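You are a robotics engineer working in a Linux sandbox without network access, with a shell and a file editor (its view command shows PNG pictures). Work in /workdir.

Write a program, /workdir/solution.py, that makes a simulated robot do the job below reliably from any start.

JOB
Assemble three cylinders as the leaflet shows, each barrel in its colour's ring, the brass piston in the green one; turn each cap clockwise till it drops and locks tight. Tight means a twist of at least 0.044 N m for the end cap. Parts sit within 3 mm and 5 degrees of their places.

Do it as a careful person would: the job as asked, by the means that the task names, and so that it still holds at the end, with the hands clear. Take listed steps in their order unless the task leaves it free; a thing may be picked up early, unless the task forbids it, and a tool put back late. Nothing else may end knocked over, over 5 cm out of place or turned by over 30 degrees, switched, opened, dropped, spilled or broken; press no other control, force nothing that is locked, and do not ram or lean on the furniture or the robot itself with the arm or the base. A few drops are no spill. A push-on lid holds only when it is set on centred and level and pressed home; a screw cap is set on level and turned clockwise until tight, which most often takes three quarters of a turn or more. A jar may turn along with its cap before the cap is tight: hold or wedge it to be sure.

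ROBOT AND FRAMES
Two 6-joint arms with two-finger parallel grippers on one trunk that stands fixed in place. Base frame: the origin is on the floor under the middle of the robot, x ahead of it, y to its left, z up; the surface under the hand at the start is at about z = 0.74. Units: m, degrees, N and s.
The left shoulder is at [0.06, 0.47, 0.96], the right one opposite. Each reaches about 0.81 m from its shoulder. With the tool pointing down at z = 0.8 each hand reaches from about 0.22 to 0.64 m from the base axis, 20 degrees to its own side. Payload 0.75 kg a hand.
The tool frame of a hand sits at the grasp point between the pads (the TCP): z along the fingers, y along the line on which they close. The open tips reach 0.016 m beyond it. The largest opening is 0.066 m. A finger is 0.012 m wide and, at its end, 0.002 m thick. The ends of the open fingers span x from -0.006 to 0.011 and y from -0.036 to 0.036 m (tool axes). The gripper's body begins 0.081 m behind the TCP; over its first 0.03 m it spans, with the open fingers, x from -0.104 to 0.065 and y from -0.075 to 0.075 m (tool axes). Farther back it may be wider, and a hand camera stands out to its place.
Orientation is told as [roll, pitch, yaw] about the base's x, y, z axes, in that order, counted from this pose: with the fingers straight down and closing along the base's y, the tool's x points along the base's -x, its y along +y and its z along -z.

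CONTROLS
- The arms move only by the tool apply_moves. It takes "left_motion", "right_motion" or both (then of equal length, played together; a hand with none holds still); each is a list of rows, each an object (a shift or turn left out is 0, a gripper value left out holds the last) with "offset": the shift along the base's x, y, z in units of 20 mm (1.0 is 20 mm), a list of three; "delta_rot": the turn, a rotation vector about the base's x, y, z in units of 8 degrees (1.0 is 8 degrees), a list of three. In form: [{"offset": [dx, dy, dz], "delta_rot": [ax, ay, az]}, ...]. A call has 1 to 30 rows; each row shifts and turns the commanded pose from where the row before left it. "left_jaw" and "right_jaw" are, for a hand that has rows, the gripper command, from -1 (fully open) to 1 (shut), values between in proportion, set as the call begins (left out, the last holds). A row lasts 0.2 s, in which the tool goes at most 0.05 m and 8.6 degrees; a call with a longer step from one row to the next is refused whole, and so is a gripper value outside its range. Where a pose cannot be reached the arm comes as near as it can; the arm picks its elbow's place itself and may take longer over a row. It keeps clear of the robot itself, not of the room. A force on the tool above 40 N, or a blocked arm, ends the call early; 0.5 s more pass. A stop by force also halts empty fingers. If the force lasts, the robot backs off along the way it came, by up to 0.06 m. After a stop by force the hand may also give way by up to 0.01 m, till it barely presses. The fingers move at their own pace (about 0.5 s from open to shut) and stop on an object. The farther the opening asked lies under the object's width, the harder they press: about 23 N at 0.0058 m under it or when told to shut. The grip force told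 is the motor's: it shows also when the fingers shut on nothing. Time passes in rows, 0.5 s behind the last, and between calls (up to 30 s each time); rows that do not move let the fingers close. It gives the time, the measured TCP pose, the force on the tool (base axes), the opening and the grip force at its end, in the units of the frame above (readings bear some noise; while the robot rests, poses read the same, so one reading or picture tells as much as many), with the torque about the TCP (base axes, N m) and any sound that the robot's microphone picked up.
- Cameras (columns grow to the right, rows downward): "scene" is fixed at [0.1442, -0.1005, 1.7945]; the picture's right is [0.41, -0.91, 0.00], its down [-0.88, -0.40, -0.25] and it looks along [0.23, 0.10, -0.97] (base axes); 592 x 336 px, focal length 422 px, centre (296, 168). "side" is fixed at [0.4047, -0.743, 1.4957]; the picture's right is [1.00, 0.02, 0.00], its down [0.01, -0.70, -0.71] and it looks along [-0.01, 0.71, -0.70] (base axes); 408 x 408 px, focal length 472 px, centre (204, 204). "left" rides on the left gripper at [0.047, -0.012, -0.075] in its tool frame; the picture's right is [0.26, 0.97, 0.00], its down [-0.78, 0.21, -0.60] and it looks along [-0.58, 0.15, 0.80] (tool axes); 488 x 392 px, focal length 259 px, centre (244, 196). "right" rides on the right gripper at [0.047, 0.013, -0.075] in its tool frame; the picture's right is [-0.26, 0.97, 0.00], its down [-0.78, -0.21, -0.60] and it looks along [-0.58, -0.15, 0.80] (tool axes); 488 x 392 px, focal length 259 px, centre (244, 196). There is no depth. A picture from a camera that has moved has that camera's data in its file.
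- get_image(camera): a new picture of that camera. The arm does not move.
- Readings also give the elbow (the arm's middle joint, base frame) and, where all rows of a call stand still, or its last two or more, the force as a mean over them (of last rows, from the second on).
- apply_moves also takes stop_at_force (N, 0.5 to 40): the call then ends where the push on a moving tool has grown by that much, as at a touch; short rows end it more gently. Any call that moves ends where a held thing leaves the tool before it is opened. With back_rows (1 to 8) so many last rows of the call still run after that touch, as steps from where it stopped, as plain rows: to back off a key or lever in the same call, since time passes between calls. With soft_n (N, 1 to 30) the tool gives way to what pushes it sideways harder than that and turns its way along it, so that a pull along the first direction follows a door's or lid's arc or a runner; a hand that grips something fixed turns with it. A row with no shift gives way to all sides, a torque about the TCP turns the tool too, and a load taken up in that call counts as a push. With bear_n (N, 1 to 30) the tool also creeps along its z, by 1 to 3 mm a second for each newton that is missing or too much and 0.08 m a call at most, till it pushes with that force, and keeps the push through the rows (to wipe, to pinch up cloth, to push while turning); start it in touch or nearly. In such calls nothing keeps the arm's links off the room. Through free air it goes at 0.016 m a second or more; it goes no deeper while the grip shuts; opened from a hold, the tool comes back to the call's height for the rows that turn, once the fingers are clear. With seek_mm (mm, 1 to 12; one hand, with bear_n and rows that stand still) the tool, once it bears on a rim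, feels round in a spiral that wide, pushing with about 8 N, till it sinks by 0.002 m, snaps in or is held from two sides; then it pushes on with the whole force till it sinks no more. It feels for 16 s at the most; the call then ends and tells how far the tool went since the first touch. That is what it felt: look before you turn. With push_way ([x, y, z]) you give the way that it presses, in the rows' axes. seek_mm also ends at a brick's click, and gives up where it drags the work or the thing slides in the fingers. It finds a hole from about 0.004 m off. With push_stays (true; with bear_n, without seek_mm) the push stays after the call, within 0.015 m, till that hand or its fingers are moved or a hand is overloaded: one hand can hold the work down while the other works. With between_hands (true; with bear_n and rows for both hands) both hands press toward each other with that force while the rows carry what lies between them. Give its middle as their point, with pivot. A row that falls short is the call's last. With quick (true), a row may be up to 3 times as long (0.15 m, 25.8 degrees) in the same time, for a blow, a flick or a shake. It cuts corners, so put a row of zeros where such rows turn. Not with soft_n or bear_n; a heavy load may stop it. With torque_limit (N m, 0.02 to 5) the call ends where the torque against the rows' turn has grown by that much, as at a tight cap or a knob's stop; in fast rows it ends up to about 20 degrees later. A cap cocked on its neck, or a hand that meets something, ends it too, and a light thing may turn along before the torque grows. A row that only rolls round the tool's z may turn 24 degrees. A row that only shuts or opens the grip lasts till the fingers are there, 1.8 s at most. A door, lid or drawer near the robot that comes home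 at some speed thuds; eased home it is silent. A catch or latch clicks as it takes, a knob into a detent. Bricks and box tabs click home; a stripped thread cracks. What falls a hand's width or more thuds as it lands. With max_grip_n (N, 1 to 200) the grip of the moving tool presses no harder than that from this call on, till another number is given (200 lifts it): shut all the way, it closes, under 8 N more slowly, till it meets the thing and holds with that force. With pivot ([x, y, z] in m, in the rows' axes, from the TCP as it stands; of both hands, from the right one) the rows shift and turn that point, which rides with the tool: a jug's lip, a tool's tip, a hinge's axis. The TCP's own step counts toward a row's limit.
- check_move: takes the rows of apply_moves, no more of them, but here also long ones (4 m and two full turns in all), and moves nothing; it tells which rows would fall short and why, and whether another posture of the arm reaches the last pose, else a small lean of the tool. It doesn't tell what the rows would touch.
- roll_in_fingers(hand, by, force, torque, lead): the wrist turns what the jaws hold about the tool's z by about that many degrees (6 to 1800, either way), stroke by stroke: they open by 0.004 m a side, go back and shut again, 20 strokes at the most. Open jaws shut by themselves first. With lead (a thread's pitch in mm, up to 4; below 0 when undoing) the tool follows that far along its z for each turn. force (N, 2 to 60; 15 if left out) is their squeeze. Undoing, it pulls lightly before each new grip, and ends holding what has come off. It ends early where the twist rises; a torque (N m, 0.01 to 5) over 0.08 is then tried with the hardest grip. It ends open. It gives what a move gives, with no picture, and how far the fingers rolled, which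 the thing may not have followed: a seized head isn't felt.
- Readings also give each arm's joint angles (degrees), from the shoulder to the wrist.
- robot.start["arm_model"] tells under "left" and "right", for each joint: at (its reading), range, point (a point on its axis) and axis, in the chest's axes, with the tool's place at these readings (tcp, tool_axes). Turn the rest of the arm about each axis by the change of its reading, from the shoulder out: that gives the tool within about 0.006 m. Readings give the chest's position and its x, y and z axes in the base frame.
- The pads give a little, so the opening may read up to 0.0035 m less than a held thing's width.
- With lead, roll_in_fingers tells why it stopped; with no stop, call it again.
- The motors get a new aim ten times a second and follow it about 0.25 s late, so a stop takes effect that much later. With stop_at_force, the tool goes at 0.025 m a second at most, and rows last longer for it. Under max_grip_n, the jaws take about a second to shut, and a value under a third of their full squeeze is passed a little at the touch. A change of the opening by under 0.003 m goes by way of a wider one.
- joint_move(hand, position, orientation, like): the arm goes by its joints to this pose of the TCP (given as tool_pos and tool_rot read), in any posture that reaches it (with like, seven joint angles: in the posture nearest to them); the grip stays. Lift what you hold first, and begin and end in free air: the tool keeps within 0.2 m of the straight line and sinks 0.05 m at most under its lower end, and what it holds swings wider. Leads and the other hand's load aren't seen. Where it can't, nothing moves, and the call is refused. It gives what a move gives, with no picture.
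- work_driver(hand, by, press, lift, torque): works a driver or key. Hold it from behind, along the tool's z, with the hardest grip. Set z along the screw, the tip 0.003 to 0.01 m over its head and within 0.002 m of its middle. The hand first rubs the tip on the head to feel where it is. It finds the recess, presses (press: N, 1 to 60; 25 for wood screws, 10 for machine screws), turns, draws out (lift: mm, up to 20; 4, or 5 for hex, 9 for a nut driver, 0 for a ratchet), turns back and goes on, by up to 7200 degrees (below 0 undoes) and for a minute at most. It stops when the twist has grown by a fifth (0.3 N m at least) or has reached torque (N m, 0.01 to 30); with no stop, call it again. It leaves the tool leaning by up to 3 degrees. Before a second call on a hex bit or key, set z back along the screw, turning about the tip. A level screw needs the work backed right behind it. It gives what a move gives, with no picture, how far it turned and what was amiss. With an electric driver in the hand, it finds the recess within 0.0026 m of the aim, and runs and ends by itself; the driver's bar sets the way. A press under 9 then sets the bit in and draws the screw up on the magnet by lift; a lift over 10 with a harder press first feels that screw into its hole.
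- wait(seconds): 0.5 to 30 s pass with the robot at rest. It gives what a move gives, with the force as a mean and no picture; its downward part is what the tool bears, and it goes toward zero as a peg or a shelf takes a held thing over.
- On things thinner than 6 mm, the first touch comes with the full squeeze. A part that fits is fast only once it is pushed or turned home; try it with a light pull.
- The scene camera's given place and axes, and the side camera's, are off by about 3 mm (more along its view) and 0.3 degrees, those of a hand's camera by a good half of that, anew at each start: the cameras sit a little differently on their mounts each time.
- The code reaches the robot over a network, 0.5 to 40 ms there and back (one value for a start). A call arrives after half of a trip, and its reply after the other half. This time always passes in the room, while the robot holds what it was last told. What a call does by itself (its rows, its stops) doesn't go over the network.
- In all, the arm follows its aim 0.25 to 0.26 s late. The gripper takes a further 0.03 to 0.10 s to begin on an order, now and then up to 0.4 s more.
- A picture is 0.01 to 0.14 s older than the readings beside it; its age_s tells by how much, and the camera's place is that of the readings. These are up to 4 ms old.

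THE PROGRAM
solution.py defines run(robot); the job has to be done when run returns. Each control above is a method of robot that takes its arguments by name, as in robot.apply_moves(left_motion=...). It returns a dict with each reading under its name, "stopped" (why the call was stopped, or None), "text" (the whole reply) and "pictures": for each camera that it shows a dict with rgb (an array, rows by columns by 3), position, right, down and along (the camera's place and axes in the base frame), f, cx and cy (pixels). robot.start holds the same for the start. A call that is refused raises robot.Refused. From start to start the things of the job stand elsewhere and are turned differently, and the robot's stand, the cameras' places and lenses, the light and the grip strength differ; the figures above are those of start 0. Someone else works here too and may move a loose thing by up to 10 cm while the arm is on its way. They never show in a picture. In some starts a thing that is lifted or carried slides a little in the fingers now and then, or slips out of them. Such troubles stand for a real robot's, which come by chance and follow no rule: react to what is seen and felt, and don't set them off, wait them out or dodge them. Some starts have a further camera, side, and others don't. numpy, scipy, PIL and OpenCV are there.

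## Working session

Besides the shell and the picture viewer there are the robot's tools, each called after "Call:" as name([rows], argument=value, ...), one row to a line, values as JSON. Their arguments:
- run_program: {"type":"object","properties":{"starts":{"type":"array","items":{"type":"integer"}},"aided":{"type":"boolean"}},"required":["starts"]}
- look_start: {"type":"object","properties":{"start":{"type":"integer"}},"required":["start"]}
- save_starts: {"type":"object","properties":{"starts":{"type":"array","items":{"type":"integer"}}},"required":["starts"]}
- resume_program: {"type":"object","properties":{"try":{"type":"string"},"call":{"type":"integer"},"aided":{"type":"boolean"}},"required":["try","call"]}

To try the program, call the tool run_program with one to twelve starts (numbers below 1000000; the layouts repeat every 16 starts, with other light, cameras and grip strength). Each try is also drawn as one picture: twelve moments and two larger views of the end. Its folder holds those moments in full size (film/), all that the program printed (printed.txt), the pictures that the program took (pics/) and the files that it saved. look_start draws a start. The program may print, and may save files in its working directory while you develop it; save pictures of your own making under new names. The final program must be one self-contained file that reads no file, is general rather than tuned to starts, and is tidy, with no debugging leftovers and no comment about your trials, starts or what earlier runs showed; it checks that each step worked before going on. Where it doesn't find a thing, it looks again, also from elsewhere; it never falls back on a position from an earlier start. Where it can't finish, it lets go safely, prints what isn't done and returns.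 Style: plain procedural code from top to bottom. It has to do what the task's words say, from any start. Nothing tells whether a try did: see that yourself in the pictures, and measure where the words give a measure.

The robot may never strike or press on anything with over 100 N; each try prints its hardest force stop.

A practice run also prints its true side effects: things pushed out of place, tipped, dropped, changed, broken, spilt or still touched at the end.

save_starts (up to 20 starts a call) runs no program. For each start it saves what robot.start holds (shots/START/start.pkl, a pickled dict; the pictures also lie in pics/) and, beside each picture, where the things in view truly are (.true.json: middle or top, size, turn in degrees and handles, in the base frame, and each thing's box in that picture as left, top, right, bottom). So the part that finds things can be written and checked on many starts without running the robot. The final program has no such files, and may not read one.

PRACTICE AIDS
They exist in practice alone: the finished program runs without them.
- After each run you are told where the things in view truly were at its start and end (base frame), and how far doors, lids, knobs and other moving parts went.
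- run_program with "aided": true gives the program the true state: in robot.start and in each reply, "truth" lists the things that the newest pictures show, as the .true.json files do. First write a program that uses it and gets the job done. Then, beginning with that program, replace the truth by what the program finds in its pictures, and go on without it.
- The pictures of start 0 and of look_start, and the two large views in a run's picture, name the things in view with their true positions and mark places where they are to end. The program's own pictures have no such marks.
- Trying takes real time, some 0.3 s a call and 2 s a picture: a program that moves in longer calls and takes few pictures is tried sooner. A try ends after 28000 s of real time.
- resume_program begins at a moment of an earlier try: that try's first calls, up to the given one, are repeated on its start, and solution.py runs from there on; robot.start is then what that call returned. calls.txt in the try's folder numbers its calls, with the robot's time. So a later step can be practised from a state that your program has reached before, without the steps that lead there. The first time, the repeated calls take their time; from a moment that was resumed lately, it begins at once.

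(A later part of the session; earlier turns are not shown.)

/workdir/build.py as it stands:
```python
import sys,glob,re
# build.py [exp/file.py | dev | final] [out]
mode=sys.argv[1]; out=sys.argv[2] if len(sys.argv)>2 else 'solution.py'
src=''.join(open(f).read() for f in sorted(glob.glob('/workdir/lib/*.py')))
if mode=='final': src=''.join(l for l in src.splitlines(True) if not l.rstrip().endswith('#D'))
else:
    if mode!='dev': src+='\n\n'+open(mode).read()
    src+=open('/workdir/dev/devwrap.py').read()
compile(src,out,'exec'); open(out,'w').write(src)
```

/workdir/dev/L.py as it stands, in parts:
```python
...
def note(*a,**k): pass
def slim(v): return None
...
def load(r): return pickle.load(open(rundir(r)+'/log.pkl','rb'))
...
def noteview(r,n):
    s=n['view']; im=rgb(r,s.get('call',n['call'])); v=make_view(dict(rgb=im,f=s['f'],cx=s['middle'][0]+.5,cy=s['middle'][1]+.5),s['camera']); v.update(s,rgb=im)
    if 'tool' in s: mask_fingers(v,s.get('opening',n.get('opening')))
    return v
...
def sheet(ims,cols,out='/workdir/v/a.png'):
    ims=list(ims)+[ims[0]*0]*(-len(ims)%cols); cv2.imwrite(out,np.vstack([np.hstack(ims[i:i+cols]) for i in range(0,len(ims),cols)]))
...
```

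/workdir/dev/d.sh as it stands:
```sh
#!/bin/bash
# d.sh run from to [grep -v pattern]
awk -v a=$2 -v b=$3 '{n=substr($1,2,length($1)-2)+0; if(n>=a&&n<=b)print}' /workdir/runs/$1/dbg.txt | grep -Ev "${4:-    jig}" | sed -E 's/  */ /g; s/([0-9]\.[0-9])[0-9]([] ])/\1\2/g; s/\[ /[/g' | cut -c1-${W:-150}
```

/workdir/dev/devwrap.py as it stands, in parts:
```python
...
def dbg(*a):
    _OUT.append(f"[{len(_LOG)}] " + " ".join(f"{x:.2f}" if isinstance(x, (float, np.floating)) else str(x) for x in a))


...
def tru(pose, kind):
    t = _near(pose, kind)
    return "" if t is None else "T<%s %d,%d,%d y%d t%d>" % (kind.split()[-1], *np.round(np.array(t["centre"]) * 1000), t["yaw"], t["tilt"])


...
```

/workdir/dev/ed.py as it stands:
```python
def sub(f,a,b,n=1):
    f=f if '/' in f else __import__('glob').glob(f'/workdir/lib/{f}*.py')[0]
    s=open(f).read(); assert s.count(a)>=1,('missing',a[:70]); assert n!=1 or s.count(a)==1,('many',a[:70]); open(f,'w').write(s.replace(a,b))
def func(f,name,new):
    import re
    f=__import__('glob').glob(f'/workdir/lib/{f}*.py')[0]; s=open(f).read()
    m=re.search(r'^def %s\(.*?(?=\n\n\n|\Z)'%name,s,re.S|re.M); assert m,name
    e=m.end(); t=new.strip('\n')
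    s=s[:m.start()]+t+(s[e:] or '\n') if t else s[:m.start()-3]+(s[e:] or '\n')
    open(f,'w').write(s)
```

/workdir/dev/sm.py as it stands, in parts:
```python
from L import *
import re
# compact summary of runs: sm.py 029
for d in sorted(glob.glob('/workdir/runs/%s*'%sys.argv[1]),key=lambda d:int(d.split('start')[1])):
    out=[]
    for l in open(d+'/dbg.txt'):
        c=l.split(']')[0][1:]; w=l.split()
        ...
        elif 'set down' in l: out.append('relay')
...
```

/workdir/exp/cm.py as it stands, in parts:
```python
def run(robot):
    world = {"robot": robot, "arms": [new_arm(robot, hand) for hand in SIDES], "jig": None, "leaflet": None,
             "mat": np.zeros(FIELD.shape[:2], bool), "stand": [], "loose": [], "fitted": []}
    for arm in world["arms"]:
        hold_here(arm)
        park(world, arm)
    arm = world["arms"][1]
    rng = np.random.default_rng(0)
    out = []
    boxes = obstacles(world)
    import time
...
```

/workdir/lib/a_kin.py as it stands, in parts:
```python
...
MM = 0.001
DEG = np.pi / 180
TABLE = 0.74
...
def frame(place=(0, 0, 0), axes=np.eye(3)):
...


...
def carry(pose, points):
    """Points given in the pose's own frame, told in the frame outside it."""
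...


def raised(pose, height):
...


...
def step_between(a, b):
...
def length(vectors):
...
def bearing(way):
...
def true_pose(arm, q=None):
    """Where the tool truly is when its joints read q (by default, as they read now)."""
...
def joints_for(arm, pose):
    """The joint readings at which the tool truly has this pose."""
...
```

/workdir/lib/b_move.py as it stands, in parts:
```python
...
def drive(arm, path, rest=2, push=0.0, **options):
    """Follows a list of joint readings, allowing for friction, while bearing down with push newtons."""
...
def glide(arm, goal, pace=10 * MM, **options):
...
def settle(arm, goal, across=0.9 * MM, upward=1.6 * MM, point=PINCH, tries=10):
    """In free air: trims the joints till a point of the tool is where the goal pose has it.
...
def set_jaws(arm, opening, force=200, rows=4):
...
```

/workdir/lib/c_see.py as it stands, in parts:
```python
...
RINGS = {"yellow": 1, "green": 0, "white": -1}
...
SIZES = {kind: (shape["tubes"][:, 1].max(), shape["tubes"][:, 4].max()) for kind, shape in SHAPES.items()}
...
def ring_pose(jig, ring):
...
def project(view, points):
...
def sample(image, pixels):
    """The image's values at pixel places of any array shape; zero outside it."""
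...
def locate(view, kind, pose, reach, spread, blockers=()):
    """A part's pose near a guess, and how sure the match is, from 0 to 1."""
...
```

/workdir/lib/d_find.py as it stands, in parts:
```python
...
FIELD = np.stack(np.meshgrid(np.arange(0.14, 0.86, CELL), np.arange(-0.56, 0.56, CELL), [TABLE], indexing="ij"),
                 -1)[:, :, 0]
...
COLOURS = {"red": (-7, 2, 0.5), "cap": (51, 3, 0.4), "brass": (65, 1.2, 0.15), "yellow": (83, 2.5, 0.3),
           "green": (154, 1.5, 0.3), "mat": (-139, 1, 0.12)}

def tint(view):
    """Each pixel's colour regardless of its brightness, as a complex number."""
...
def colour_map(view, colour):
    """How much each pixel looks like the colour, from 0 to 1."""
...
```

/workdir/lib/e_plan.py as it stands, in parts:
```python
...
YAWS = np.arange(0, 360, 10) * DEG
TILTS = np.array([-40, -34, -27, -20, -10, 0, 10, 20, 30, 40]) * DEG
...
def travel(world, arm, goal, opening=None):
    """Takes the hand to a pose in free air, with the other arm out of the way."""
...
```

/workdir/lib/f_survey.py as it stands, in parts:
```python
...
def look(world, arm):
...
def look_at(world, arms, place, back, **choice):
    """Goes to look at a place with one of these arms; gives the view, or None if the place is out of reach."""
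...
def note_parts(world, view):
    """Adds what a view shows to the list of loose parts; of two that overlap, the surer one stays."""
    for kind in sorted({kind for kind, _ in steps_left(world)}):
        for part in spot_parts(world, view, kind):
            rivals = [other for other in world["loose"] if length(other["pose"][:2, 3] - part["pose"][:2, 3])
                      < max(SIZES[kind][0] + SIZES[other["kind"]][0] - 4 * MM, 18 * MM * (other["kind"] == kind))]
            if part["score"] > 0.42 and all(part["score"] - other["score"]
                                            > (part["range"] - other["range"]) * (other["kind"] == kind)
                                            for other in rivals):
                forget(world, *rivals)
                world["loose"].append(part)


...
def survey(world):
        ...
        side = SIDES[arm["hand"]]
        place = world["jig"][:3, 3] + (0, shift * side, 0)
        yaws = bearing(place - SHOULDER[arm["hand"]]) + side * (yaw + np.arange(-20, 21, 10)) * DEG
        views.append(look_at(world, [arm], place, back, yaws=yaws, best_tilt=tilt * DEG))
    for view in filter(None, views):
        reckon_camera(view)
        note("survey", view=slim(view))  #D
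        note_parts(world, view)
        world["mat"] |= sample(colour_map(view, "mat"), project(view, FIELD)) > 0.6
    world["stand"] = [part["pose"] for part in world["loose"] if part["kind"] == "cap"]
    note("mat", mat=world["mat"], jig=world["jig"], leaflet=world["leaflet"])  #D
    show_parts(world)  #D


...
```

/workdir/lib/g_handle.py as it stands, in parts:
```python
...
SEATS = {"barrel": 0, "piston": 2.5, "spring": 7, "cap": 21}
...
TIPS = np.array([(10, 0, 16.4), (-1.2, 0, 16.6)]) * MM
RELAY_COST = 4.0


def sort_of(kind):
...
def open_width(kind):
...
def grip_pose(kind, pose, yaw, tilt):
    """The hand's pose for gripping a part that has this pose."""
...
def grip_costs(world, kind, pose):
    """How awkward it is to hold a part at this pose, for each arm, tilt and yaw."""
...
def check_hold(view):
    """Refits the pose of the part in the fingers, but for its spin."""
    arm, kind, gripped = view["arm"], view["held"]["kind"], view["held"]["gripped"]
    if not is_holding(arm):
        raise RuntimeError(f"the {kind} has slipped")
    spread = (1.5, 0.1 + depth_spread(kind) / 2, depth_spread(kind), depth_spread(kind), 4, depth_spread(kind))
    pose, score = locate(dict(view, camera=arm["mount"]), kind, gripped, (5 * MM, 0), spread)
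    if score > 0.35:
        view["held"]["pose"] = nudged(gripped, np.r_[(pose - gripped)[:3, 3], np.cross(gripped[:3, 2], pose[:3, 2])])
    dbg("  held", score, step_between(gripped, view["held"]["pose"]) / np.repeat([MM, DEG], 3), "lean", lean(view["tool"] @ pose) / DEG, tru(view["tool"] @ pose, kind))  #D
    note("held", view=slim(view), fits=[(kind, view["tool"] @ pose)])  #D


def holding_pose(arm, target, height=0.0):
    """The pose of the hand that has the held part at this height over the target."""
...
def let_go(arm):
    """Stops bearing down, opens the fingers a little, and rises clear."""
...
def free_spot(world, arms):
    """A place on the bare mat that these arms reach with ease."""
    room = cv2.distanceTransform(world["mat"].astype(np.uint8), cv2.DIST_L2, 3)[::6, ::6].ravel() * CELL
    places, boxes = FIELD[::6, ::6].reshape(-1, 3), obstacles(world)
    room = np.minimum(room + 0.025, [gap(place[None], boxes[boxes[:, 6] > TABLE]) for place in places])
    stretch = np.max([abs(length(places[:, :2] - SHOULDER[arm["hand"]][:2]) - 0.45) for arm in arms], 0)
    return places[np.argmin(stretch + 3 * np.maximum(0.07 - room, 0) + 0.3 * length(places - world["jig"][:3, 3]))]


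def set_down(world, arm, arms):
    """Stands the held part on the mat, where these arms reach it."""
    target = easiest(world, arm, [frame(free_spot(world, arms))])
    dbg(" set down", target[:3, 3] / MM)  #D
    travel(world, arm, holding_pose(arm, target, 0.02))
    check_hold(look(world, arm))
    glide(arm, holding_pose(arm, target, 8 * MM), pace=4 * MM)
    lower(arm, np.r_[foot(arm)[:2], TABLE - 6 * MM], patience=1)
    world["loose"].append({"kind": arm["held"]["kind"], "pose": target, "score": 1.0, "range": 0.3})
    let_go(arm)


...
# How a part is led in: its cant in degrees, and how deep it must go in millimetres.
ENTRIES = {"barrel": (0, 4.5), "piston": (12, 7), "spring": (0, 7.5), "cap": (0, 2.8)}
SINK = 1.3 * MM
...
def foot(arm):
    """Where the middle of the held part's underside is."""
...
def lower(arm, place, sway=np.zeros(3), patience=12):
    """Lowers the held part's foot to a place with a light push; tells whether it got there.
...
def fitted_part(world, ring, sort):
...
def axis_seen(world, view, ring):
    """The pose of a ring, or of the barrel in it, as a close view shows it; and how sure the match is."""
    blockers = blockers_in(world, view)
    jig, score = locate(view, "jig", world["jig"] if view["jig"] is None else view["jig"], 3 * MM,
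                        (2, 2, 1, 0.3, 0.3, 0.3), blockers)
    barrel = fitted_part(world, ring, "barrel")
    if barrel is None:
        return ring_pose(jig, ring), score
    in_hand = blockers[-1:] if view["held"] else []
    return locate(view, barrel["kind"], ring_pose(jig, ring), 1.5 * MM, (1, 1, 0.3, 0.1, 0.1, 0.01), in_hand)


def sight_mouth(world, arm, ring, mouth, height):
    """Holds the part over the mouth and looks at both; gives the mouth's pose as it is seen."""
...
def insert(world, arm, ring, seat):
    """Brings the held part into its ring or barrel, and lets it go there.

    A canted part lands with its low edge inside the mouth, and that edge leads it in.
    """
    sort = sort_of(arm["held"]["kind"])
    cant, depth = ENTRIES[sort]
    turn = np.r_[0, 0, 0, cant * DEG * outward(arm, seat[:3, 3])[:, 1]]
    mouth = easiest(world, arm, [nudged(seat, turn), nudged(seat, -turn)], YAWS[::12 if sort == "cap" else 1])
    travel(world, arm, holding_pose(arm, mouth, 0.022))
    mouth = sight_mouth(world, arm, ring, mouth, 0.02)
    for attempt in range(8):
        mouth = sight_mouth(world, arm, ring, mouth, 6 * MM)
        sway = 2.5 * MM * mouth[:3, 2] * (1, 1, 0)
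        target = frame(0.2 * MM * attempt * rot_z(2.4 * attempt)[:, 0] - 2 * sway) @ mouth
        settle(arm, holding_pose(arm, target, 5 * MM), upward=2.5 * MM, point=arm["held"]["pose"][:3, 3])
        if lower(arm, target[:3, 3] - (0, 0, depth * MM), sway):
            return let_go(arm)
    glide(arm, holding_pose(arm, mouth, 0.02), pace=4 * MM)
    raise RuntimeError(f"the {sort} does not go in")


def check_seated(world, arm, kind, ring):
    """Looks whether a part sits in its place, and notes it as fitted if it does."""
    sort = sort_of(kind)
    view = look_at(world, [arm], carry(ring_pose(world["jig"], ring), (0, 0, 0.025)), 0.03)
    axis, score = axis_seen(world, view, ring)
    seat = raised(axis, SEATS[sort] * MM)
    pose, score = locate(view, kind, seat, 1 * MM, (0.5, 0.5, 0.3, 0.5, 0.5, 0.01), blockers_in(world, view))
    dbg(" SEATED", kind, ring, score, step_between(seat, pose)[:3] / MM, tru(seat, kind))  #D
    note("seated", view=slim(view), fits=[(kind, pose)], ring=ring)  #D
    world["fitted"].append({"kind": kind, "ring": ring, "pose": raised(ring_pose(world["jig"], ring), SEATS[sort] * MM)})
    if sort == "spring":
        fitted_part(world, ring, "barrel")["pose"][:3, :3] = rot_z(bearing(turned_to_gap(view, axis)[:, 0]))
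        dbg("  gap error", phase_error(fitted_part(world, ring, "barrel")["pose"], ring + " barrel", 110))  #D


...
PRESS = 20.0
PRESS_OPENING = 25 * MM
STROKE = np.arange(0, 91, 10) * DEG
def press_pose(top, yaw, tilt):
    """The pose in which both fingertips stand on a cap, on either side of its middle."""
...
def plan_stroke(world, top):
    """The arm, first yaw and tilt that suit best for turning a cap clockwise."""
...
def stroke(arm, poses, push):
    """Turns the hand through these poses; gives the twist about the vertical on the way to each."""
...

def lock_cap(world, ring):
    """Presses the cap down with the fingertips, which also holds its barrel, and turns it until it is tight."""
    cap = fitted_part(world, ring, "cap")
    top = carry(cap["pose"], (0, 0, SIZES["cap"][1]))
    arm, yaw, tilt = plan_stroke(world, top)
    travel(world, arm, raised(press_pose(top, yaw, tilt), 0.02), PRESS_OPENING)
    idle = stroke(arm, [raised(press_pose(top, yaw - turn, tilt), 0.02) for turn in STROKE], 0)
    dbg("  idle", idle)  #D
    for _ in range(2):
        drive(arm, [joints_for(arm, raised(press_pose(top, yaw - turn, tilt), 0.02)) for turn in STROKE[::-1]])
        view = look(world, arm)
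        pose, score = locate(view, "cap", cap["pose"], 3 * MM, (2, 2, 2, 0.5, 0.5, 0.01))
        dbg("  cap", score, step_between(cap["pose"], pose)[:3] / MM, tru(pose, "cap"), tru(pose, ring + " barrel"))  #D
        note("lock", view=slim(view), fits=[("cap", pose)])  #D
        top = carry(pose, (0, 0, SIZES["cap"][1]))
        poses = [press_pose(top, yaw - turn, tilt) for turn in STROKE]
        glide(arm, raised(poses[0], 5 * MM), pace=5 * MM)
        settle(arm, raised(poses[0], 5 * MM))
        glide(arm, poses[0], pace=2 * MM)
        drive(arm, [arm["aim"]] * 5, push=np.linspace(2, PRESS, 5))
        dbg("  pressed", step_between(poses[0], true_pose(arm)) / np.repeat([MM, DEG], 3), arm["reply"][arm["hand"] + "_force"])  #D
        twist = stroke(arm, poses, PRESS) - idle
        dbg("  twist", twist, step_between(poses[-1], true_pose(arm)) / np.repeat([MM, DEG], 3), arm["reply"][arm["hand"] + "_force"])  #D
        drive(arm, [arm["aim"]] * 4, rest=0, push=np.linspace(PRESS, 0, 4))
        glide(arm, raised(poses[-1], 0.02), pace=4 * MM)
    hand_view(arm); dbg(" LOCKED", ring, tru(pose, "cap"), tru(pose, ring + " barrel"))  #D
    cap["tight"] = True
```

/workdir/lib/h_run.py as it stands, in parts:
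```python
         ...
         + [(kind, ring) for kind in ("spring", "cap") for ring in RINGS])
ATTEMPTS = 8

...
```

View /workdir/v/a.png

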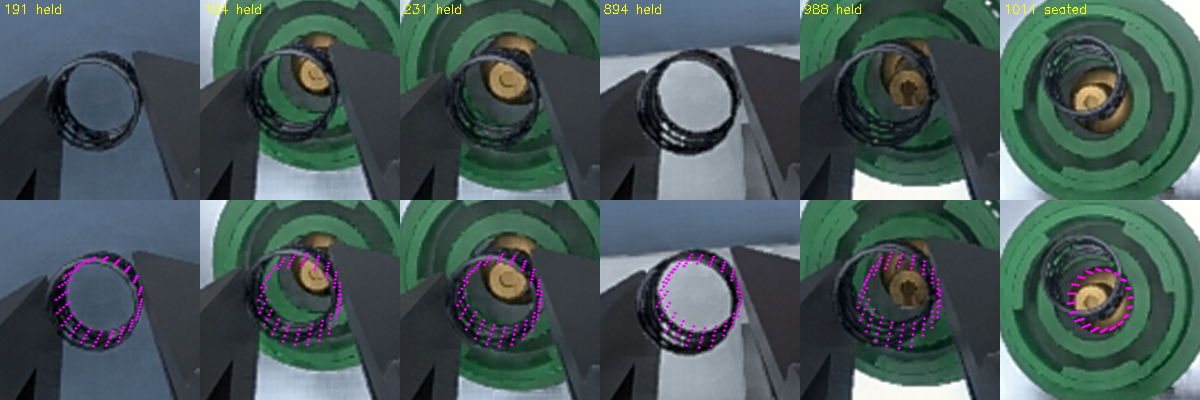

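```bash
cd /workdir/dev; cat > t31.py <<'E'
from L import *
def bare(view):
    pixels=project(view,FIELD); seen=(sample(view["clear"],pixels)>0.99)&(length(FIELD-view["camera"][:3,3])<1.7*(view["camera"][2,3]-TABLE))
    colours=np.log(sample(view["image"],pixels)+8)
    usual=np.median(colours[seen&(sample(colour_map(view,"mat"),pixels)>0.6)],0)
    d=colours-usual; 
    return seen,seen&(abs(d.mean(2))<0.3)&(abs(d[...,0]-d[...,2])<0.12)
ims=[]
for r in sys.argv[1:]:
    D=load(r); m=[n for n in D['notes'] if n['tag']=='mat'][0]['mat']
    S=B=0; col=0
    for n in [n for n in D['notes'] if n['tag']=='survey']:
        v=noteview(r,n); s,b=bare(v); S=S+s*1.; B=B+b*1.; col=col+sample(v['image'],project(v,FIELD))*s[...,None]
    g=lambda a:np.dstack([a*255.]*3).astype(np.uint8)
    ims+=[cv2.resize(x,None,fx=.7,fy=.7)[::-1,::-1] for x in ((col/np.maximum(S,1)[...,None])[...,::-1].astype(np.uint8),g(m),g(B/np.maximum(S,1)))]
sheet(ims,3)
E
python3 t31.py 031_start0 031_start6 029_start7
```

```text
(no output)
```

View /workdir/v/a.png

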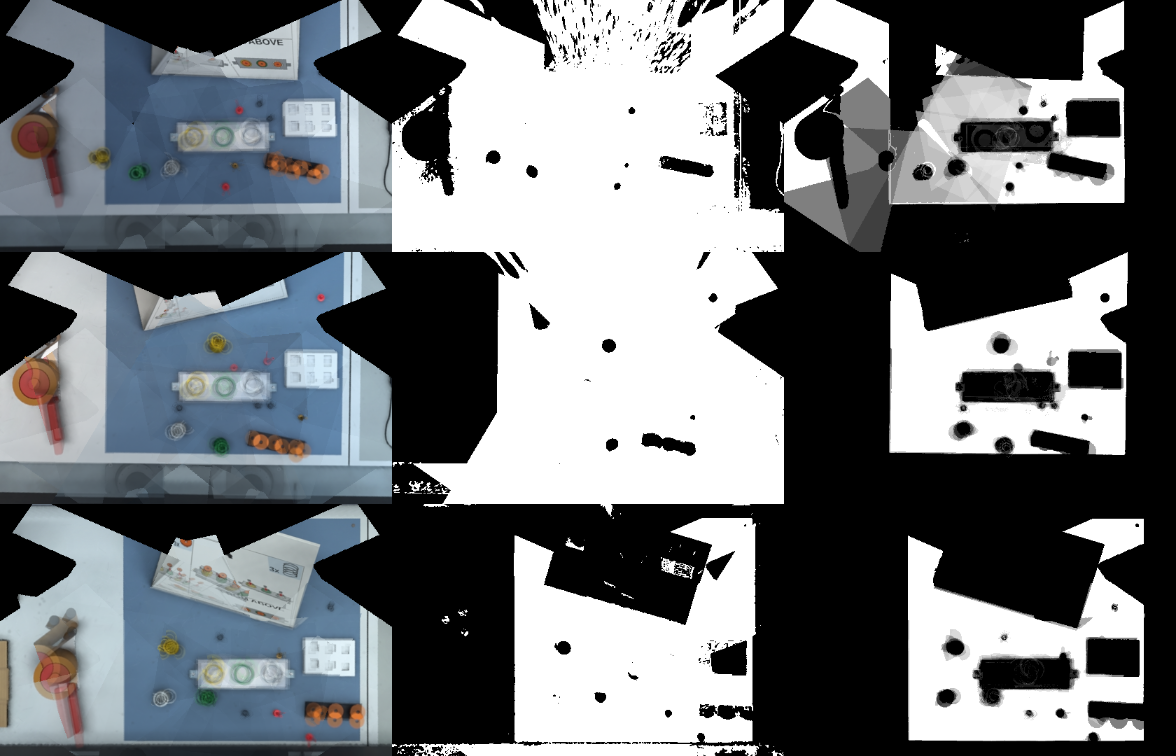

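```bash
cd /workdir/dev; cat > t32.py <<'E'
from L import *
Ls=pickle.load(open('layouts.pkl','rb'))
NM={"yellow barrel": "wide-bore barrel", "white barrel": "wide-bore barrel", "green barrel": "narrow-bore barrel", "red piston": "large piston","brass piston": "small piston", "spring": "coil spring", "cap": "end cap"}
for d in sorted(sum([glob.glob('/workdir/runs/%s*'%a) for a in sys.argv[1:]],[])):
    r=d.split('/')[-1]; D=load(r); m=[n for n in D['notes'] if n['tag']=='mat'][0]
    T=[t for l in D['log'][:m['call']] for t in l[2].get('truth',[])]
    world=dict(jig=m['jig'],leaflet=m['leaflet'],fitted=[],loose=[],stand=[]); tints={}
    for n in [n for n in D['notes'] if n['tag']=='survey']:
        v=noteview(r,n); note_parts(world,v); t=tint(v)[v['clear']>0]; b=-(t.real+t.imag); t=t[b>np.percentile(b,75)]; t=np.median(t.real)+1j*np.median(t.imag)
        tints.setdefault(D['log'][n['view']['call']-1][1]['camera'][0],[]).append(t)
    tr=[];fa=[]
    for p in world['loose']:
        ok=any(t['name']==NM[p['kind']] and length(t['centre'][:2]-p['pose'][:2,3])<.02 for t in T); (tr if ok else fa).append('%s%.0f'%(p['kind'][0],p['score']*100))
    print(r,[(k,np.round(np.median(np.real(t)),2).item(),np.round(np.median(np.imag(t)),2).item()) for k,t in tints.items()],len(tr),*sorted(tr),'FALSE',*sorted(fa))
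E
python3 t32.py 029 031_start6
```

```text
029_start0 [('l', -0.27000001072883606, -0.27000001072883606), ('r', -0.25, -0.23000000417232513)] 12 b46 b79 c93 c96 c96 g93 r76 r76 s85 s85 w99 y64 FALSE b45 b45 s43 s43 s51 s51 s53 s53 s59
029_start2 [('l', -0.20000000298023224, -0.17000000178813934), ('r', -0.2199999988079071, -0.2199999988079071)] 12 b89 c100 c100 c89 g100 r76 r83 s69 s86 s89 w98 y98 FALSE b43 s43 s44 s44 s45 s46 s49 s49 s50 s53 s54 s55
029_start5 [('l', -0.23999999463558197, -0.1899999976158142), ('r', -0.23000000417232513, -0.18000000715255737)] 12 b87 c100 c100 c88 g94 r68 r78 s74 s75 s84 w89 y92 FALSE b49 b55 s43 s47 s48
029_start7 [('l', -0.27000001072883606, -0.20999999344348907), ('r', -0.25999999046325684, -0.1899999976158142)] 12 b64 c100 c95 c96 g92 r87 r90 s86 s87 s89 w93 y97 FALSE b44 b46 b54 s47 s50
031_start6 [('l', -0.20999999344348907, -0.20000000298023224), ('r', -0.30000001192092896, -0.25)] 13 b45 c100 c100 c98 g98 r70 r82 r84 s74 s76 s87 w96 y97 FALSE s43 s43 s44 s46 s49 s49 s52 s54 s57
```

```bash
cd /workdir; cat > /tmp/e1.py <<'E'
import sys; sys.path.insert(0,'/workdir/dev')
from ed import *
sub('d','"mat": (-139, 1, 0.12)','"mat": (-139, 1, 0.3)')
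sub('f','part["score"] > 0.42 and all(part["score"] - other["score"]\n                                            > (part["range"] - other["range"]) * (other["kind"] == kind)\n                                            for other in rivals)',
 'part["score"] > 0.6 and all(part["score"] - other["score"]\n                                           > (part["range"] - other["range"]) * (other["kind"] == kind)\n                                           for other in rivals)')
sub('f','''        world["mat"] |= sample(colour_map(view, "mat"), project(view, FIELD)) > 0.6
''','''        world["mat"] += sample(colour_map(view, "mat") - 0.65 * view["clear"], project(view, FIELD))
''')
sub('h','np.zeros(FIELD.shape[:2], bool)','np.zeros(FIELD.shape[:2])')
sub('g','world["mat"].astype(np.uint8)','np.uint8(world["mat"] > 0)')
sub('g','room + 0.025,','room + 0.03,')
sub('g','"spring": (0, 7.5), "cap": (0, 2.8)}','"spring": (4, 5.5), "cap": (0, 2.8)}')
sub('g','''    in_hand = blockers[-1:] if view["held"] else []
    return locate(view, barrel["kind"], ring_pose(jig, ring), 1.5 * MM, (1, 1, 0.3, 0.1, 0.1, 0.01), in_hand)''',
'''    others = [blocker for blocker in blockers if blocker[1] is not barrel["pose"]]
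    pose, share = locate(view, barrel["kind"], ring_pose(jig, ring), 1.5 * MM, (1, 1, 0.3, 0.1, 0.1, 0.01), others)
    return (pose, max(score, share)) if share > 0.3 else (ring_pose(jig, ring), score)''')
sub('g','''        if lower(arm, target[:3, 3] - (0, 0, depth * MM), sway):
''','''        if lower(arm, target[:3, 3] - (0, 0, depth * MM), sway, patience=12 * (sort != "cap")) or sort == "cap":
''')
sub('g','''    if sort == "spring":
        fitted''','''    if sort != "cap":
        fitted''')
func('g','lock_cap','''
def turn_cap(world, cap, strokes):
    """Turns a cap clockwise under the fingertips, whose push also holds its barrel; gives the last stroke's twist."""
    top = carry(cap["pose"], (0, 0, SIZES["cap"][1]))
    arm, yaw, tilt = plan_stroke(world, top)
    above = [raised(press_pose(top, yaw - turn, tilt), 0.02) for turn in STROKE]
    travel(world, arm, above[0], PRESS_OPENING)
    idle = stroke(arm, above, 0)
    for _ in range(strokes):
        drive(arm, [joints_for(arm, pose) for pose in above[::-1]])
        view = look(world, arm)
        pose, score = locate(view, "cap", cap["pose"], 3 * MM, (2, 2, 2, 0.5, 0.5, 0.01))
        note("lock", view=slim(view), fits=[("cap", pose)])  #D
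        poses = [press_pose(carry(pose, (0, 0, SIZES["cap"][1])), yaw - turn, tilt) for turn in STROKE]
        glide(arm, raised(poses[0], 5 * MM), pace=5 * MM)
        settle(arm, raised(poses[0], 5 * MM))
        glide(arm, poses[0], pace=2 * MM)
        drive(arm, [arm["aim"]] * 5, push=np.linspace(2, PRESS, 5))
        twist = stroke(arm, poses, PRESS) - idle
        dbg("  twist", twist, step_between(poses[-1], true_pose(arm))[:3] / MM, arm["push"], tru(pose, "cap"), tru(pose, cap["ring"] + " barrel"))  #D
        drive(arm, [arm["aim"]] * 4, rest=0, push=np.linspace(PRESS, 0, 4))
        glide(arm, raised(poses[-1], 0.02), pace=4 * MM)
    return np.median(twist)


def cap_offset(world, cap):
    """Looks at a cap; gives its barrel's pose, and the shift and turn that lead from the cap's seat to the cap."""
    view = look_at(world, world["arms"], cap["pose"][:3, 3], 0.03, best_tilt=0)
    axis = axis_seen(world, view, cap["ring"])[0]
    seat = raised(axis, SEATS["cap"] * MM)
    pose, score = max((locate(view, "cap", raised(seat, height), 5 * MM, (2, 2, 2, 5, 5, 0.01))
                       for height in (0, 4 * MM)), key=lambda fit: fit[1])
    dbg("  cap", score, step_between(seat, pose) / np.repeat([MM, DEG], 3), tru(pose, "cap"), tru(pose, cap["ring"] + " barrel"))  #D
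    note("cap", view=slim(view), fits=[("cap", pose), (cap["ring"] + " barrel", axis)])  #D
    return axis, step_between(seat, pose)


def nudge_cap(world, axis, way):
    """Slides a cap that is caught on its barrel's rim the given way, by closing the fingers gently round the barrel's axis."""
    pose = frame(carry(axis, (0, 0, 23 * MM)) + 0.7 * MM * way / length(way))
    costs = grip_costs(world, "cap", pose) + 20 * np.cos(YAWS - bearing(way)) ** 2
    arm, tilt, yaw = np.unravel_index(costs.argmin(), costs.shape)
    arm, goal = world["arms"][arm], grip_pose("cap", pose, YAWS[yaw], TILTS[tilt])
    travel(world, arm, raised(goal, 0.015), open_width("cap"))
    ring = min(RINGS, key=lambda ring: length(ring_pose(world["jig"], ring)[:3, 3] - axis[:3, 3]))
    goal = frame(axis_seen(world, look(world, arm), ring)[0][:3, 3] - axis[:3, 3]) @ goal
    glide(arm, goal, pace=3 * MM)
    settle(arm, goal, across=0.6 * MM, upward=0.8 * MM)
    set_jaws(arm, 0, 3, rows=8)
    dbg("NOTE n")  #D
    let_go(arm)


def lock_cap(world, ring):
    """Gets a cap to drop into its barrel, and turns it until it is tight."""
    cap, twist = fitted_part(world, ring, "cap"), 0.0
    for attempt in range(1, 9):
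        axis, offset = cap_offset(world, cap)
        if offset[2] < 1.2 * MM and twist > 0.06:
            cap["tight"] = True
            dbg(" LOCKED", ring, tru(axis, "cap"), tru(axis, ring + " barrel"))  #D
            return
        if offset[2] < 2.2 * MM:
            twist = turn_cap(world, cap, 2)
        elif attempt % 4:
            nudge_cap(world, axis, np.cross(offset[3:], (0, 0, 0.02)) - offset[:3] * (1, 1, 0))
        else:
            turn_cap(world, cap, 1)
    raise RuntimeError("the cap does not lock")
''')
E
python3 /tmp/e1.py; cat > exp/x.py <<'E'
STEPS = [(ring + " barrel", ring) for ring in RINGS] + [("cap", ring) for ring in RINGS]
ATTEMPTS = 3
E
python3 build.py exp/x.py
```

```text
(no output)
```

Call:
run_program(starts=[2,5,9], aided=true)

```text
start 2: the program ran to its end; ended at 633 s after 440 calls; force stops 0; side effects: none; picture: runs/032_start2/film.png
truly, at the start (base frame, m): wide-bore barrel middle [0.375, 0.156, 0.752], turned 2.0 degrees; large piston middle [0.595, -0.12, 0.751], turned -62.0 degrees; narrow-bore barrel middle [0.383, -0.021, 0.752], turned 120.0 degrees; small piston middle [0.563, -0.043, 0.751], turned 163.0 degrees; coil spring middle [0.645, -0.236, 0.748], turned 140.0 degrees; wide-bore barrel middle [0.536, 0.131, 0.752], turned 111.0 degrees; large piston middle [0.591, 0.092, 0.751], turned -151.0 degrees; coil spring middle [0.325, -0.093, 0.748], turned 35.0 degrees; end cap middle [0.43, -0.177, 0.764], turned -96.0 degrees; end cap middle [0.424, -0.235, 0.764], turned -61.0 degrees; end cap middle [0.419, -0.293, 0.764], turned -26.0 degrees; cap stand middle [0.424, -0.235, 0.752], turned -96.0 degrees; small parts tray middle [0.52, -0.225, 0.744], turned -90.0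 degrees
truly, at the end (base frame, m): wide-bore barrel middle [0.47, 0.1, 0.766], turned -43.0 degrees; large piston middle [0.595, -0.12, 0.751], turned -62.0 degrees; coil spring middle [0.59, -0.005, 0.748], turned 91.0 degrees; narrow-bore barrel middle [0.47, 0.019, 0.766], turned 23.0 degrees; small piston middle [0.563, -0.043, 0.751], turned 163.0 degrees; coil spring middle [0.645, -0.236, 0.748], turned 140.0 degrees; wide-bore barrel middle [0.471, -0.06, 0.766], turned -85.0 degrees; large piston middle [0.591, 0.092, 0.751], turned -151.0 degrees; coil spring middle [0.325, -0.093, 0.748], turned 35.0 degrees; end cap middle [0.47, 0.019, 0.779], turned -93.0 degrees; end cap middle [0.47, 0.1, 0.779], turned -163.0 degrees; end cap middle [0.471, -0.06, 0.779], turned 62.0 degrees; black lead middle [0.378, -0.475, 0.743]; red tape gun middle [0.459, 0.519, 0.769], turned 10.0 degrees; black plug middle [0.505, -0.451, 0.746], turned -90.0 degrees; black plug middle [0.505, -0.499, 0.746], turned -90.0 degrees
truly, parts that move: brown carton right wall turns from 90 (shut) to 0 (open) degrees: 2 at the start, 2 to 2 on the way, 2 at the end
calls 440 real 313 cpu 17

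start 5: the program ran to its end; ended at 695 s after 475 calls; force stops 0; side effects: none; picture: runs/032_start5/film.png
truly, at the start (base frame, m): wide-bore barrel middle [0.343, 0.224, 0.752], turned -179.0 degrees; large piston middle [0.312, 0.042, 0.751], turned -76.0 degrees; coil spring middle [0.258, 0.035, 0.748], turned -170.0 degrees; narrow-bore barrel middle [0.268, -0.063, 0.752], turned 143.0 degrees; small piston middle [0.349, -0.025, 0.751], turned 125.0 degrees; coil spring middle [0.247, -0.256, 0.748], turned 125.0 degrees; wide-bore barrel middle [0.288, 0.156, 0.752], turned 125.0 degrees; large piston middle [0.467, 0.199, 0.751], turned -134.0 degrees; coil spring middle [0.296, -0.28, 0.748], turned -106.0 degrees; end cap middle [0.377, -0.173, 0.764], turned -101.0 degrees; end cap middle [0.366, -0.23, 0.764], turned -66.0 degrees; end cap middle [0.355, -0.287, 0.764], turned -31.0 degrees; cap stand middle [0.366, -0.23, 0.752], turned -101.0 degrees; small parts tray middle [0.47, -0.225, 0.744], turned -90.0 degrees
truly, at the end (base frame, m): wide-bore barrel middle [0.42, 0.1, 0.766], turned 98.0 degrees; large piston middle [0.312, 0.042, 0.751], turned -76.0 degrees; coil spring middle [0.258, 0.035, 0.748], turned -170.0 degrees; narrow-bore barrel middle [0.42, 0.02, 0.766], turned 125.0 degrees; small piston middle [0.349, -0.025, 0.751], turned 125.0 degrees; coil spring middle [0.247, -0.256, 0.748], turned 125.0 degrees; wide-bore barrel middle [0.42, -0.06, 0.766], turned 141.0 degrees; large piston middle [0.467, 0.199, 0.751], turned -134.0 degrees; coil spring middle [0.296, -0.28, 0.748], turned -106.0 degrees; end cap middle [0.42, 0.1, 0.779], turned -142.0 degrees; end cap middle [0.42,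 -0.06, 0.779], turned 143.0 degrees; end cap middle [0.42, 0.02, 0.779], turned 18.0 degrees; red tape gun middle [0.409, 0.519, 0.769], turned 10.0 degrees; black lead middle [0.328, -0.475, 0.743]; black plug middle [0.455, -0.451, 0.746], turned -90.0 degrees; black plug middle [0.455, -0.499, 0.746], turned -90.0 degrees
truly, parts that move: brown carton right wall turns from 90 (shut) to 0 (open) degrees: 2 at the start, 2 to 2 on the way, 2 at the end
calls 475 real 330 cpu 19

start 9: the program ran to its end; ended at 595 s after 407 calls; force stops 0; side effects: none; picture: runs/032_start9/film.png
truly, at the start (base frame, m): wide-bore barrel middle [0.598, 0.338, 0.752], turned -121.0 degrees; large piston middle [0.293, -0.039, 0.751], turned -56.0 degrees; coil spring middle [0.392, -0.13, 0.748], turned 160.0 degrees; narrow-bore barrel middle [0.36, -0.017, 0.752], turned -38.0 degrees; small piston middle [0.566, -0.073, 0.751], turned -62.0 degrees; coil spring middle [0.54, -0.029, 0.748], turned -175.0 degrees; wide-bore barrel middle [0.381, 0.094, 0.752], turned -7.0 degrees; large piston middle [0.449, -0.17, 0.754], turned -148.0 degrees; coil spring middle [0.59, -0.147, 0.748], turned 107.0 degrees; end cap middle [0.364, -0.19, 0.764], turned -114.0 degrees; end cap middle [0.341, -0.243, 0.764], turned -79.0 degrees; end cap middle [0.318, -0.297, 0.764], turned -44.0 degrees; cap stand middle [0.341, -0.243, 0.752], turned -114.0 degrees; small parts tray middle [0.52, -0.275, 0.744], turned -90.0 degrees
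truly, at the end (base frame, m): wide-bore barrel middle [0.471, 0.05, 0.766], turned 73.0 degrees; large piston middle [0.293, -0.039, 0.751], turned -56.0 degrees; narrow-bore barrel middle [0.47, -0.03, 0.766], turned -156.0 degrees; small piston middle [0.566, -0.073, 0.751], turned -62.0 degrees; coil spring middle [0.54, -0.029, 0.748], turned -175.0 degrees; wide-bore barrel middle [0.469, -0.11, 0.766], turned -173.0 degrees; large piston middle [0.449, -0.17, 0.754], turned -148.0 degrees; coil spring middle [0.59, -0.147, 0.748], turned 107.0 degrees; end cap middle [0.471, 0.05, 0.779], turned -162.0 degrees; end cap middle [0.469, -0.11, 0.779], turned 63.0 degrees; end cap middle [0.47, -0.03, 0.779], turned -39.0 degrees; red tape gun middle [0.459, 0.469, 0.769], turned 10.0 degrees; black lead middle [0.378, -0.525, 0.743]; black plug middle [0.505, -0.501, 0.746], turned -90.0 degrees; black plug middle [0.505, -0.549, 0.746], turned -90.0 degrees; cap stand middle [0.339, -0.245, 0.752], turned -114.0 degrees
truly, parts that move: brown carton right wall turns from 90 (shut) to 0 (open) degrees: 2 at the start, 2 to 2 on the way, 2 at the end; brown carton back bottom flap turns from 90 (shut) to 0 (open) degrees: 0 at the start, 0 to 0 on the way, 0 at the end; brown carton right bottom flap turns from 90 (shut) to 0 (open) degrees: -0 at the start, -0 to -0 on the way, -0 at the end; brown carton back wall turns from 90 (shut) to 0 (open) degrees: 178 at the start, 178 to 178 on the way, 178 at the end; brown carton back top flap turns from 90 (shut) to 0 (open) degrees: 0 at the start, 0 to 0 on the way, 0 at the end
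calls 407 real 291 cpu 17
```

```bash
cd /workdir/dev; python3 sm.py 032 | cut -c1-520; for s in 2 5; do W=190 ./d.sh 032_start$s 150 500 '    jig|axis|held|examine|plan|grip|closed|STEP|stroke|SEATED|error|unsettled|lower'; done
```

```text
032_start2 | 40 By l + | 72 Bg l + | 106 Bw l + | 143 Cy r -1 | 196 Cy L(779,0) | 243 Cg r -2 | 286 Cg L(779,4) | 345 Cw r -2 | 388 Cw L(779,27)
032_start5 | 40 By l + | 75 Bg r + | 112 Bw l + | 156 Cy r -2 | 206 Cy L(779,0) | 255 Cg r -2 | 293 Cg L(779,13) | 345 Cw r -2 | 382 Cw <n> u <n> L(779,2)
032_start9 | 40 By l + | 71 Bg r + | 104 Bw r + | 143 Cy r -2 | 179 Cy L(779,5) | 231 Cg r -3 | 263 Cg L(779,117) | 311 Cw r u -2 | 352 Cw L(779,116)
[199] cap 0.8 [0.0 0.1 0.1 0.3 0.3 0. ] T<cap 470,100,779 y17 t0> T<barrel 470,100,766 y91 t0>
[223] twist [0.0 0.0 0.0 0.0 0.1 0.1 0.1 0.1 0.1] [-0.0 -0.8 1.1] 24.3 T<cap 471,100,779 y-73 t0> T<barrel 471,100,766 y47 t0>
[239] twist [0.2 0.2 0.1 0.1 0.2 0.2 0.1 0.2 0.1] [0.5 -0.9 1.3] 25.9 T<cap 471,100,779 y-163 t0> T<barrel 471,100,766 y-43 t0>
[243] cap 0.9 [0. 0.0 0.0 0.0 -0.5 0. ] T<cap 470,100,779 y-163 t0> T<barrel 470,100,766 y-43 t0>
[243] LOCKED yellow T<cap 470,100,779 y-163 t0> T<barrel 470,100,766 y-43 t0>
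[289] cap 0.8 [-1.1 0.0 0.5 0.2 0.4 0. ] T<cap 471,20,779 y57 t0> T<barrel 471,20,766 y129 t0>
[316] twist [-0.0 0.0 0.0 0.0 0.1 0.1 0.1 0.1 0.0] [-0.3 1.5 0.3] 20.9 T<cap 470,20,779 y-17 t0> T<barrel 470,20,766 y100 t0>
[341] twist [0.1 0.2 0.1 0.2 0.1 0.1 0.0 0.1 0.1] [1.0 1.7 1.0] 20.7 T<cap 470,20,779 y-92 t0> T<barrel 470,20,766 y24 t0>
[345] cap 0.8 [-1.1 0.4 0.2 0.1 0.7 -0. ] T<cap 470,19,779 y-93 t0> T<barrel 470,19,766 y23 t0>
[345] LOCKED green T<cap 470,19,779 y-93 t0> T<barrel 470,19,766 y23 t0>
[390] cap 0.8 [-0.3 -0.3 0.6 -1.3 0.7 -0. ] T<cap 470,-60,779 y-116 t0> T<barrel 470,-60,766 y52 t0>
[416] twist [0. 0.0 0.0 0.0 0.0 0.1 0.0 0.0 0.0] [-0.2 -0.4 0.9] 21.2 T<cap 470,-61,779 y152 t0> T<barrel 470,-61,766 y6 t0>
[435] twist [0.1 0.0 0.0 0.1 0.1 0.0 0.1 0.0 0.1 ] [-0.2 -0.1 1.2] 21.2 T<cap 470,-61,779 y62 t0> T<barrel 470,-61,766 y-84 t0>
[439] cap 0.7 [0.4 0.0 -0.6 0. 0.3 0. ] T<cap 471,-60,779 y62 t0> T<barrel 471,-60,766 y-85 t0>
[439] LOCKED white T<cap 471,-60,779 y62 t0> T<barrel 471,-60,766 y-85 t0>
[209] cap 0.8 [0.4 -0.3 0.1 0.5 0.5 0. ] T<cap 421,100,779 y38 t0> T<barrel 421,100,766 y-127 t0>
[233] twist [0.0 -0.0 0.0 0.0 0.1 0.1 0.1 0.1 0.1] [1.4 1.0 0.9] 21.6 T<cap 421,100,779 y-51 t0> T<barrel 421,100,766 y-171 t0>
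[251] twist [0.1 0.1 0.1 0.1 0.0 0.1 0.1 0.0 0.0] [0.7 -0.5 1.9] 25.0 T<cap 421,100,779 y-142 t0> T<barrel 421,100,766 y99 t0>
[255] cap 0.8 [0.4 0.0 -0.2 -0.0 0.8 0. ] T<cap 420,100,779 y-142 t0> T<barrel 420,100,766 y98 t0>
[255] LOCKED yellow T<cap 420,100,779 y-142 t0> T<barrel 420,100,766 y98 t0>
[295] cap 0.8 [-1.1 -0.2 0.8 -0.9 0.6 -0. ] T<cap 420,20,779 y-169 t0> T<barrel 420,20,766 y-106 t0>
[322] twist [0.0 -0.0 0.0 0.0 0.1 0.0 0.1 0.1 0.1] [1.5 0.8 0.8] 21.1 T<cap 420,20,779 y107 t0> T<barrel 420,20,766 y-145 t0>
[341] twist [0.2 0.1 0.2 0.1 0.1 0.0 0.1 0.0 0.1] [1.4 0.2 1.6] 21.1 T<cap 421,20,779 y18 t0> T<barrel 420,20,766 y125 t0>
[345] cap 0.7 [-1.4 0.2 0.3 0.3 1.1 0. ] T<cap 420,20,779 y18 t0> T<barrel 420,20,766 y125 t0>
[345] LOCKED green T<cap 420,20,779 y18 t0> T<barrel 420,20,766 y125 t0>
[384] cap 0.7 [0.6 1.3 2.9 4.5 -1.5 0. ] T<cap 420,-59,782 y-37 t4> T<barrel 420,-60,766 y-85 t0>
[398] NOTE n
[403] cap 0.7 [1.0 0.4 3.1 3.4 -2.2 -0. ] T<cap 421,-59,782 y-37 t4> T<barrel 420,-60,766 y-84 t0>
[418] NOTE n
[423] cap 0.8 [0.0 0.1 0.5 1.8 -0.0 0. ] T<cap 420,-60,779 y-38 t0> T<barrel 420,-60,766 y-84 t0>
[452] twist [0.0 0.0 -0.0 0.0 0.0 0.1 0.1 0.1 0.1] [0.9 -0.3 1.1] 20.7 T<cap 419,-60,779 y-127 t0> T<barrel 419,-60,766 y-128 t0>
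[470] twist [0.1 0.1 0.1 0.1 0.1 0.1 0.1 0.1 0.1] [1.2 -1.4 1.7] 22.2 T<cap 420,-61,779 y143 t0> T<barrel 420,-61,766 y142 t0>
[474] cap 0.8 [0.1 0.0 -0.5 -0.6 -0.4 0. ] T<cap 420,-60,779 y143 t0> T<barrel 420,-60,766 y141 t0>
[474] LOCKED white T<cap 420,-60,779 y143 t0> T<barrel 420,-60,766 y141 t0>
```

```bash
cd /workdir/dev; grep -h twist ../runs/032*/dbg.txt | python3 -c "
import sys,re,numpy as np
for i,l in enumerate(sys.stdin):
    t=np.array(re.findall(r'\[([^\]]*)\]',l)[1].split(),float); print('%.2f/%.2f'%(t[:4].mean(),t[5:].mean()),end=' ' if i%2==0 else ' | ')
"; echo; grep -hE "lug error|gap error" ../runs/032*/dbg.txt | awk '{printf "%s%.0f ",substr($2,1,1),$4}'; echo; python3 - <<'E'
from L import *
import re
for s in (2,5,9):
    D=load('032_start%d'%s); print([(i+1,re.findall('heard[^\n]*',l[2]['text'])) for i,l in enumerate(D['log']) if not isinstance(l[2],str) and 'heard' in l[2]['text']])
print([t for t in D['log'][-3][2]['truth'] if t['name']=='end cap'][0])
E
```

```text
0.06/0.16 0.20/0.18 | 0.02/0.11 0.19/0.10 | 0.03/0.07 0.10/0.09 | 0.03/0.14 0.16/0.11 | 0.02/0.12 0.17/0.11 | 0.02/0.14 0.14/0.14 | 0.04/0.14 0.13/0.15 | 0.02/0.09 0.12/0.08 | 0.05/0.14 0.15/0.16 | 
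g-0 g0 g1 l5 l2 l-0 g-0 g2 g1 l3 l1 l5 g-0 g-1 g-1 l-0 l5 l6 
[]
[]
[]
{'name': 'end cap', 'centre': [0.471, 0.05, 0.779], 'size': [0.04, 0.04, 0.008], 'yaw': -162.0, 'tilt': 0, 'foot_top_z': [0.775, 0.783]}
```

```bash
cd /workdir; cat > /tmp/e1.py <<'E'
import sys; sys.path.insert(0,'/workdir/dev')
from ed import *
sub('g','''    pose, score = locate(dict(view, camera=arm["mount"]), kind, gripped, (5 * MM, 0), spread)
''','''    fits = [locate(dict(view, camera=arm["mount"]), kind, gripped @ frame((0, 0, -slide)), (5 * MM, 0), spread)
            for slide in SLIDES]
    pose, score = fits[np.argmax([fit[1] for fit in fits] - 0.06 * (SLIDES > 0))]
    dbg("  slides", np.array([fit[1] for fit in fits]))  #D
''')
sub('g','RELAY_COST = 4.0\n','RELAY_COST = 4.0\nSLIDES = np.array([0, 3, 6, 9]) * MM\n')
sub('g','''"pose": target, "score": 1.0, "range": 0.3})''','''"pose": frame(foot(arm)), "score": 1.0, "range": 0.3})''')
sub('g','''        mouth = sight_mouth(world, arm, ring, mouth, 6 * MM)''','''        mouth = sight_mouth(world, arm, ring, mouth, 9 * MM)''')
sub('g','''settle(arm, holding_pose(arm, target, 5 * MM), upward=2.5 * MM''','''settle(arm, holding_pose(arm, target, 8 * MM), upward=3 * MM''')
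sub('g','for attempt in range(8):','for attempt in range(4):')
sub('h','ATTEMPTS = 8','ATTEMPTS = 5')
E
python3 /tmp/e1.py; python3 build.py dev; cd dev; ./d.sh 032_start2 345 390 '    jig|axis|exam'
```

```text
[345] cap 0.8 [-1.1 0.4 0.2 0.1 0.7 -0. ] T<cap 470,19,779 y-93 t0> T<barrel 470,19,766 y23 t0>
[345] LOCKED green T<cap 470,19,779 y-93 t0> T<barrel 470,19,766 y23 t0>
[345] STEP cap white
[348] lug error -0.00
[348] plan cap [414.7 -302.5 760.6] right tilt 10.0 yaw 180.0 cost 2.1 True
[361] at grip [-0. -0.4 -0.4 0.2 -0.0 0.5]
[362] closed 38.10
[364] held 0.8 [-0.1 -0.1 -0.6 -0.8 0.3 0.1] lean 1.4 T<cap 418,-294,793 y-26 t2>
[367] held 0.7 [-0.2 -0.0 -0.5 -1.0 0.0 0.1] lean 0.2 T<cap 471,-61,802 y-138 t1>
[369] held 0.7 [-0.2 -0.1 -0.4 -1.1 -0.0 0.2 ] lean 0.1 T<cap 471,-61,789 y-139 t1>
[383] lower 10 [-0.0 0.5 2.4] 1 T<cap 471,-59,782 y-137 t1>
[388] SEATED cap white 0.8 [0.5 -0.1 0.2] T<cap 470,-60,779 y-116 t0>
[388] STEP cap white
[390] cap 0.8 [-0.3 -0.3 0.6 -1.3 0.7 -0. ] T<cap 470,-60,779 y-116 t0> T<barrel 470,-60,766 y52 t0>
[390] stroke 1 10.0 100.0 0.53
```

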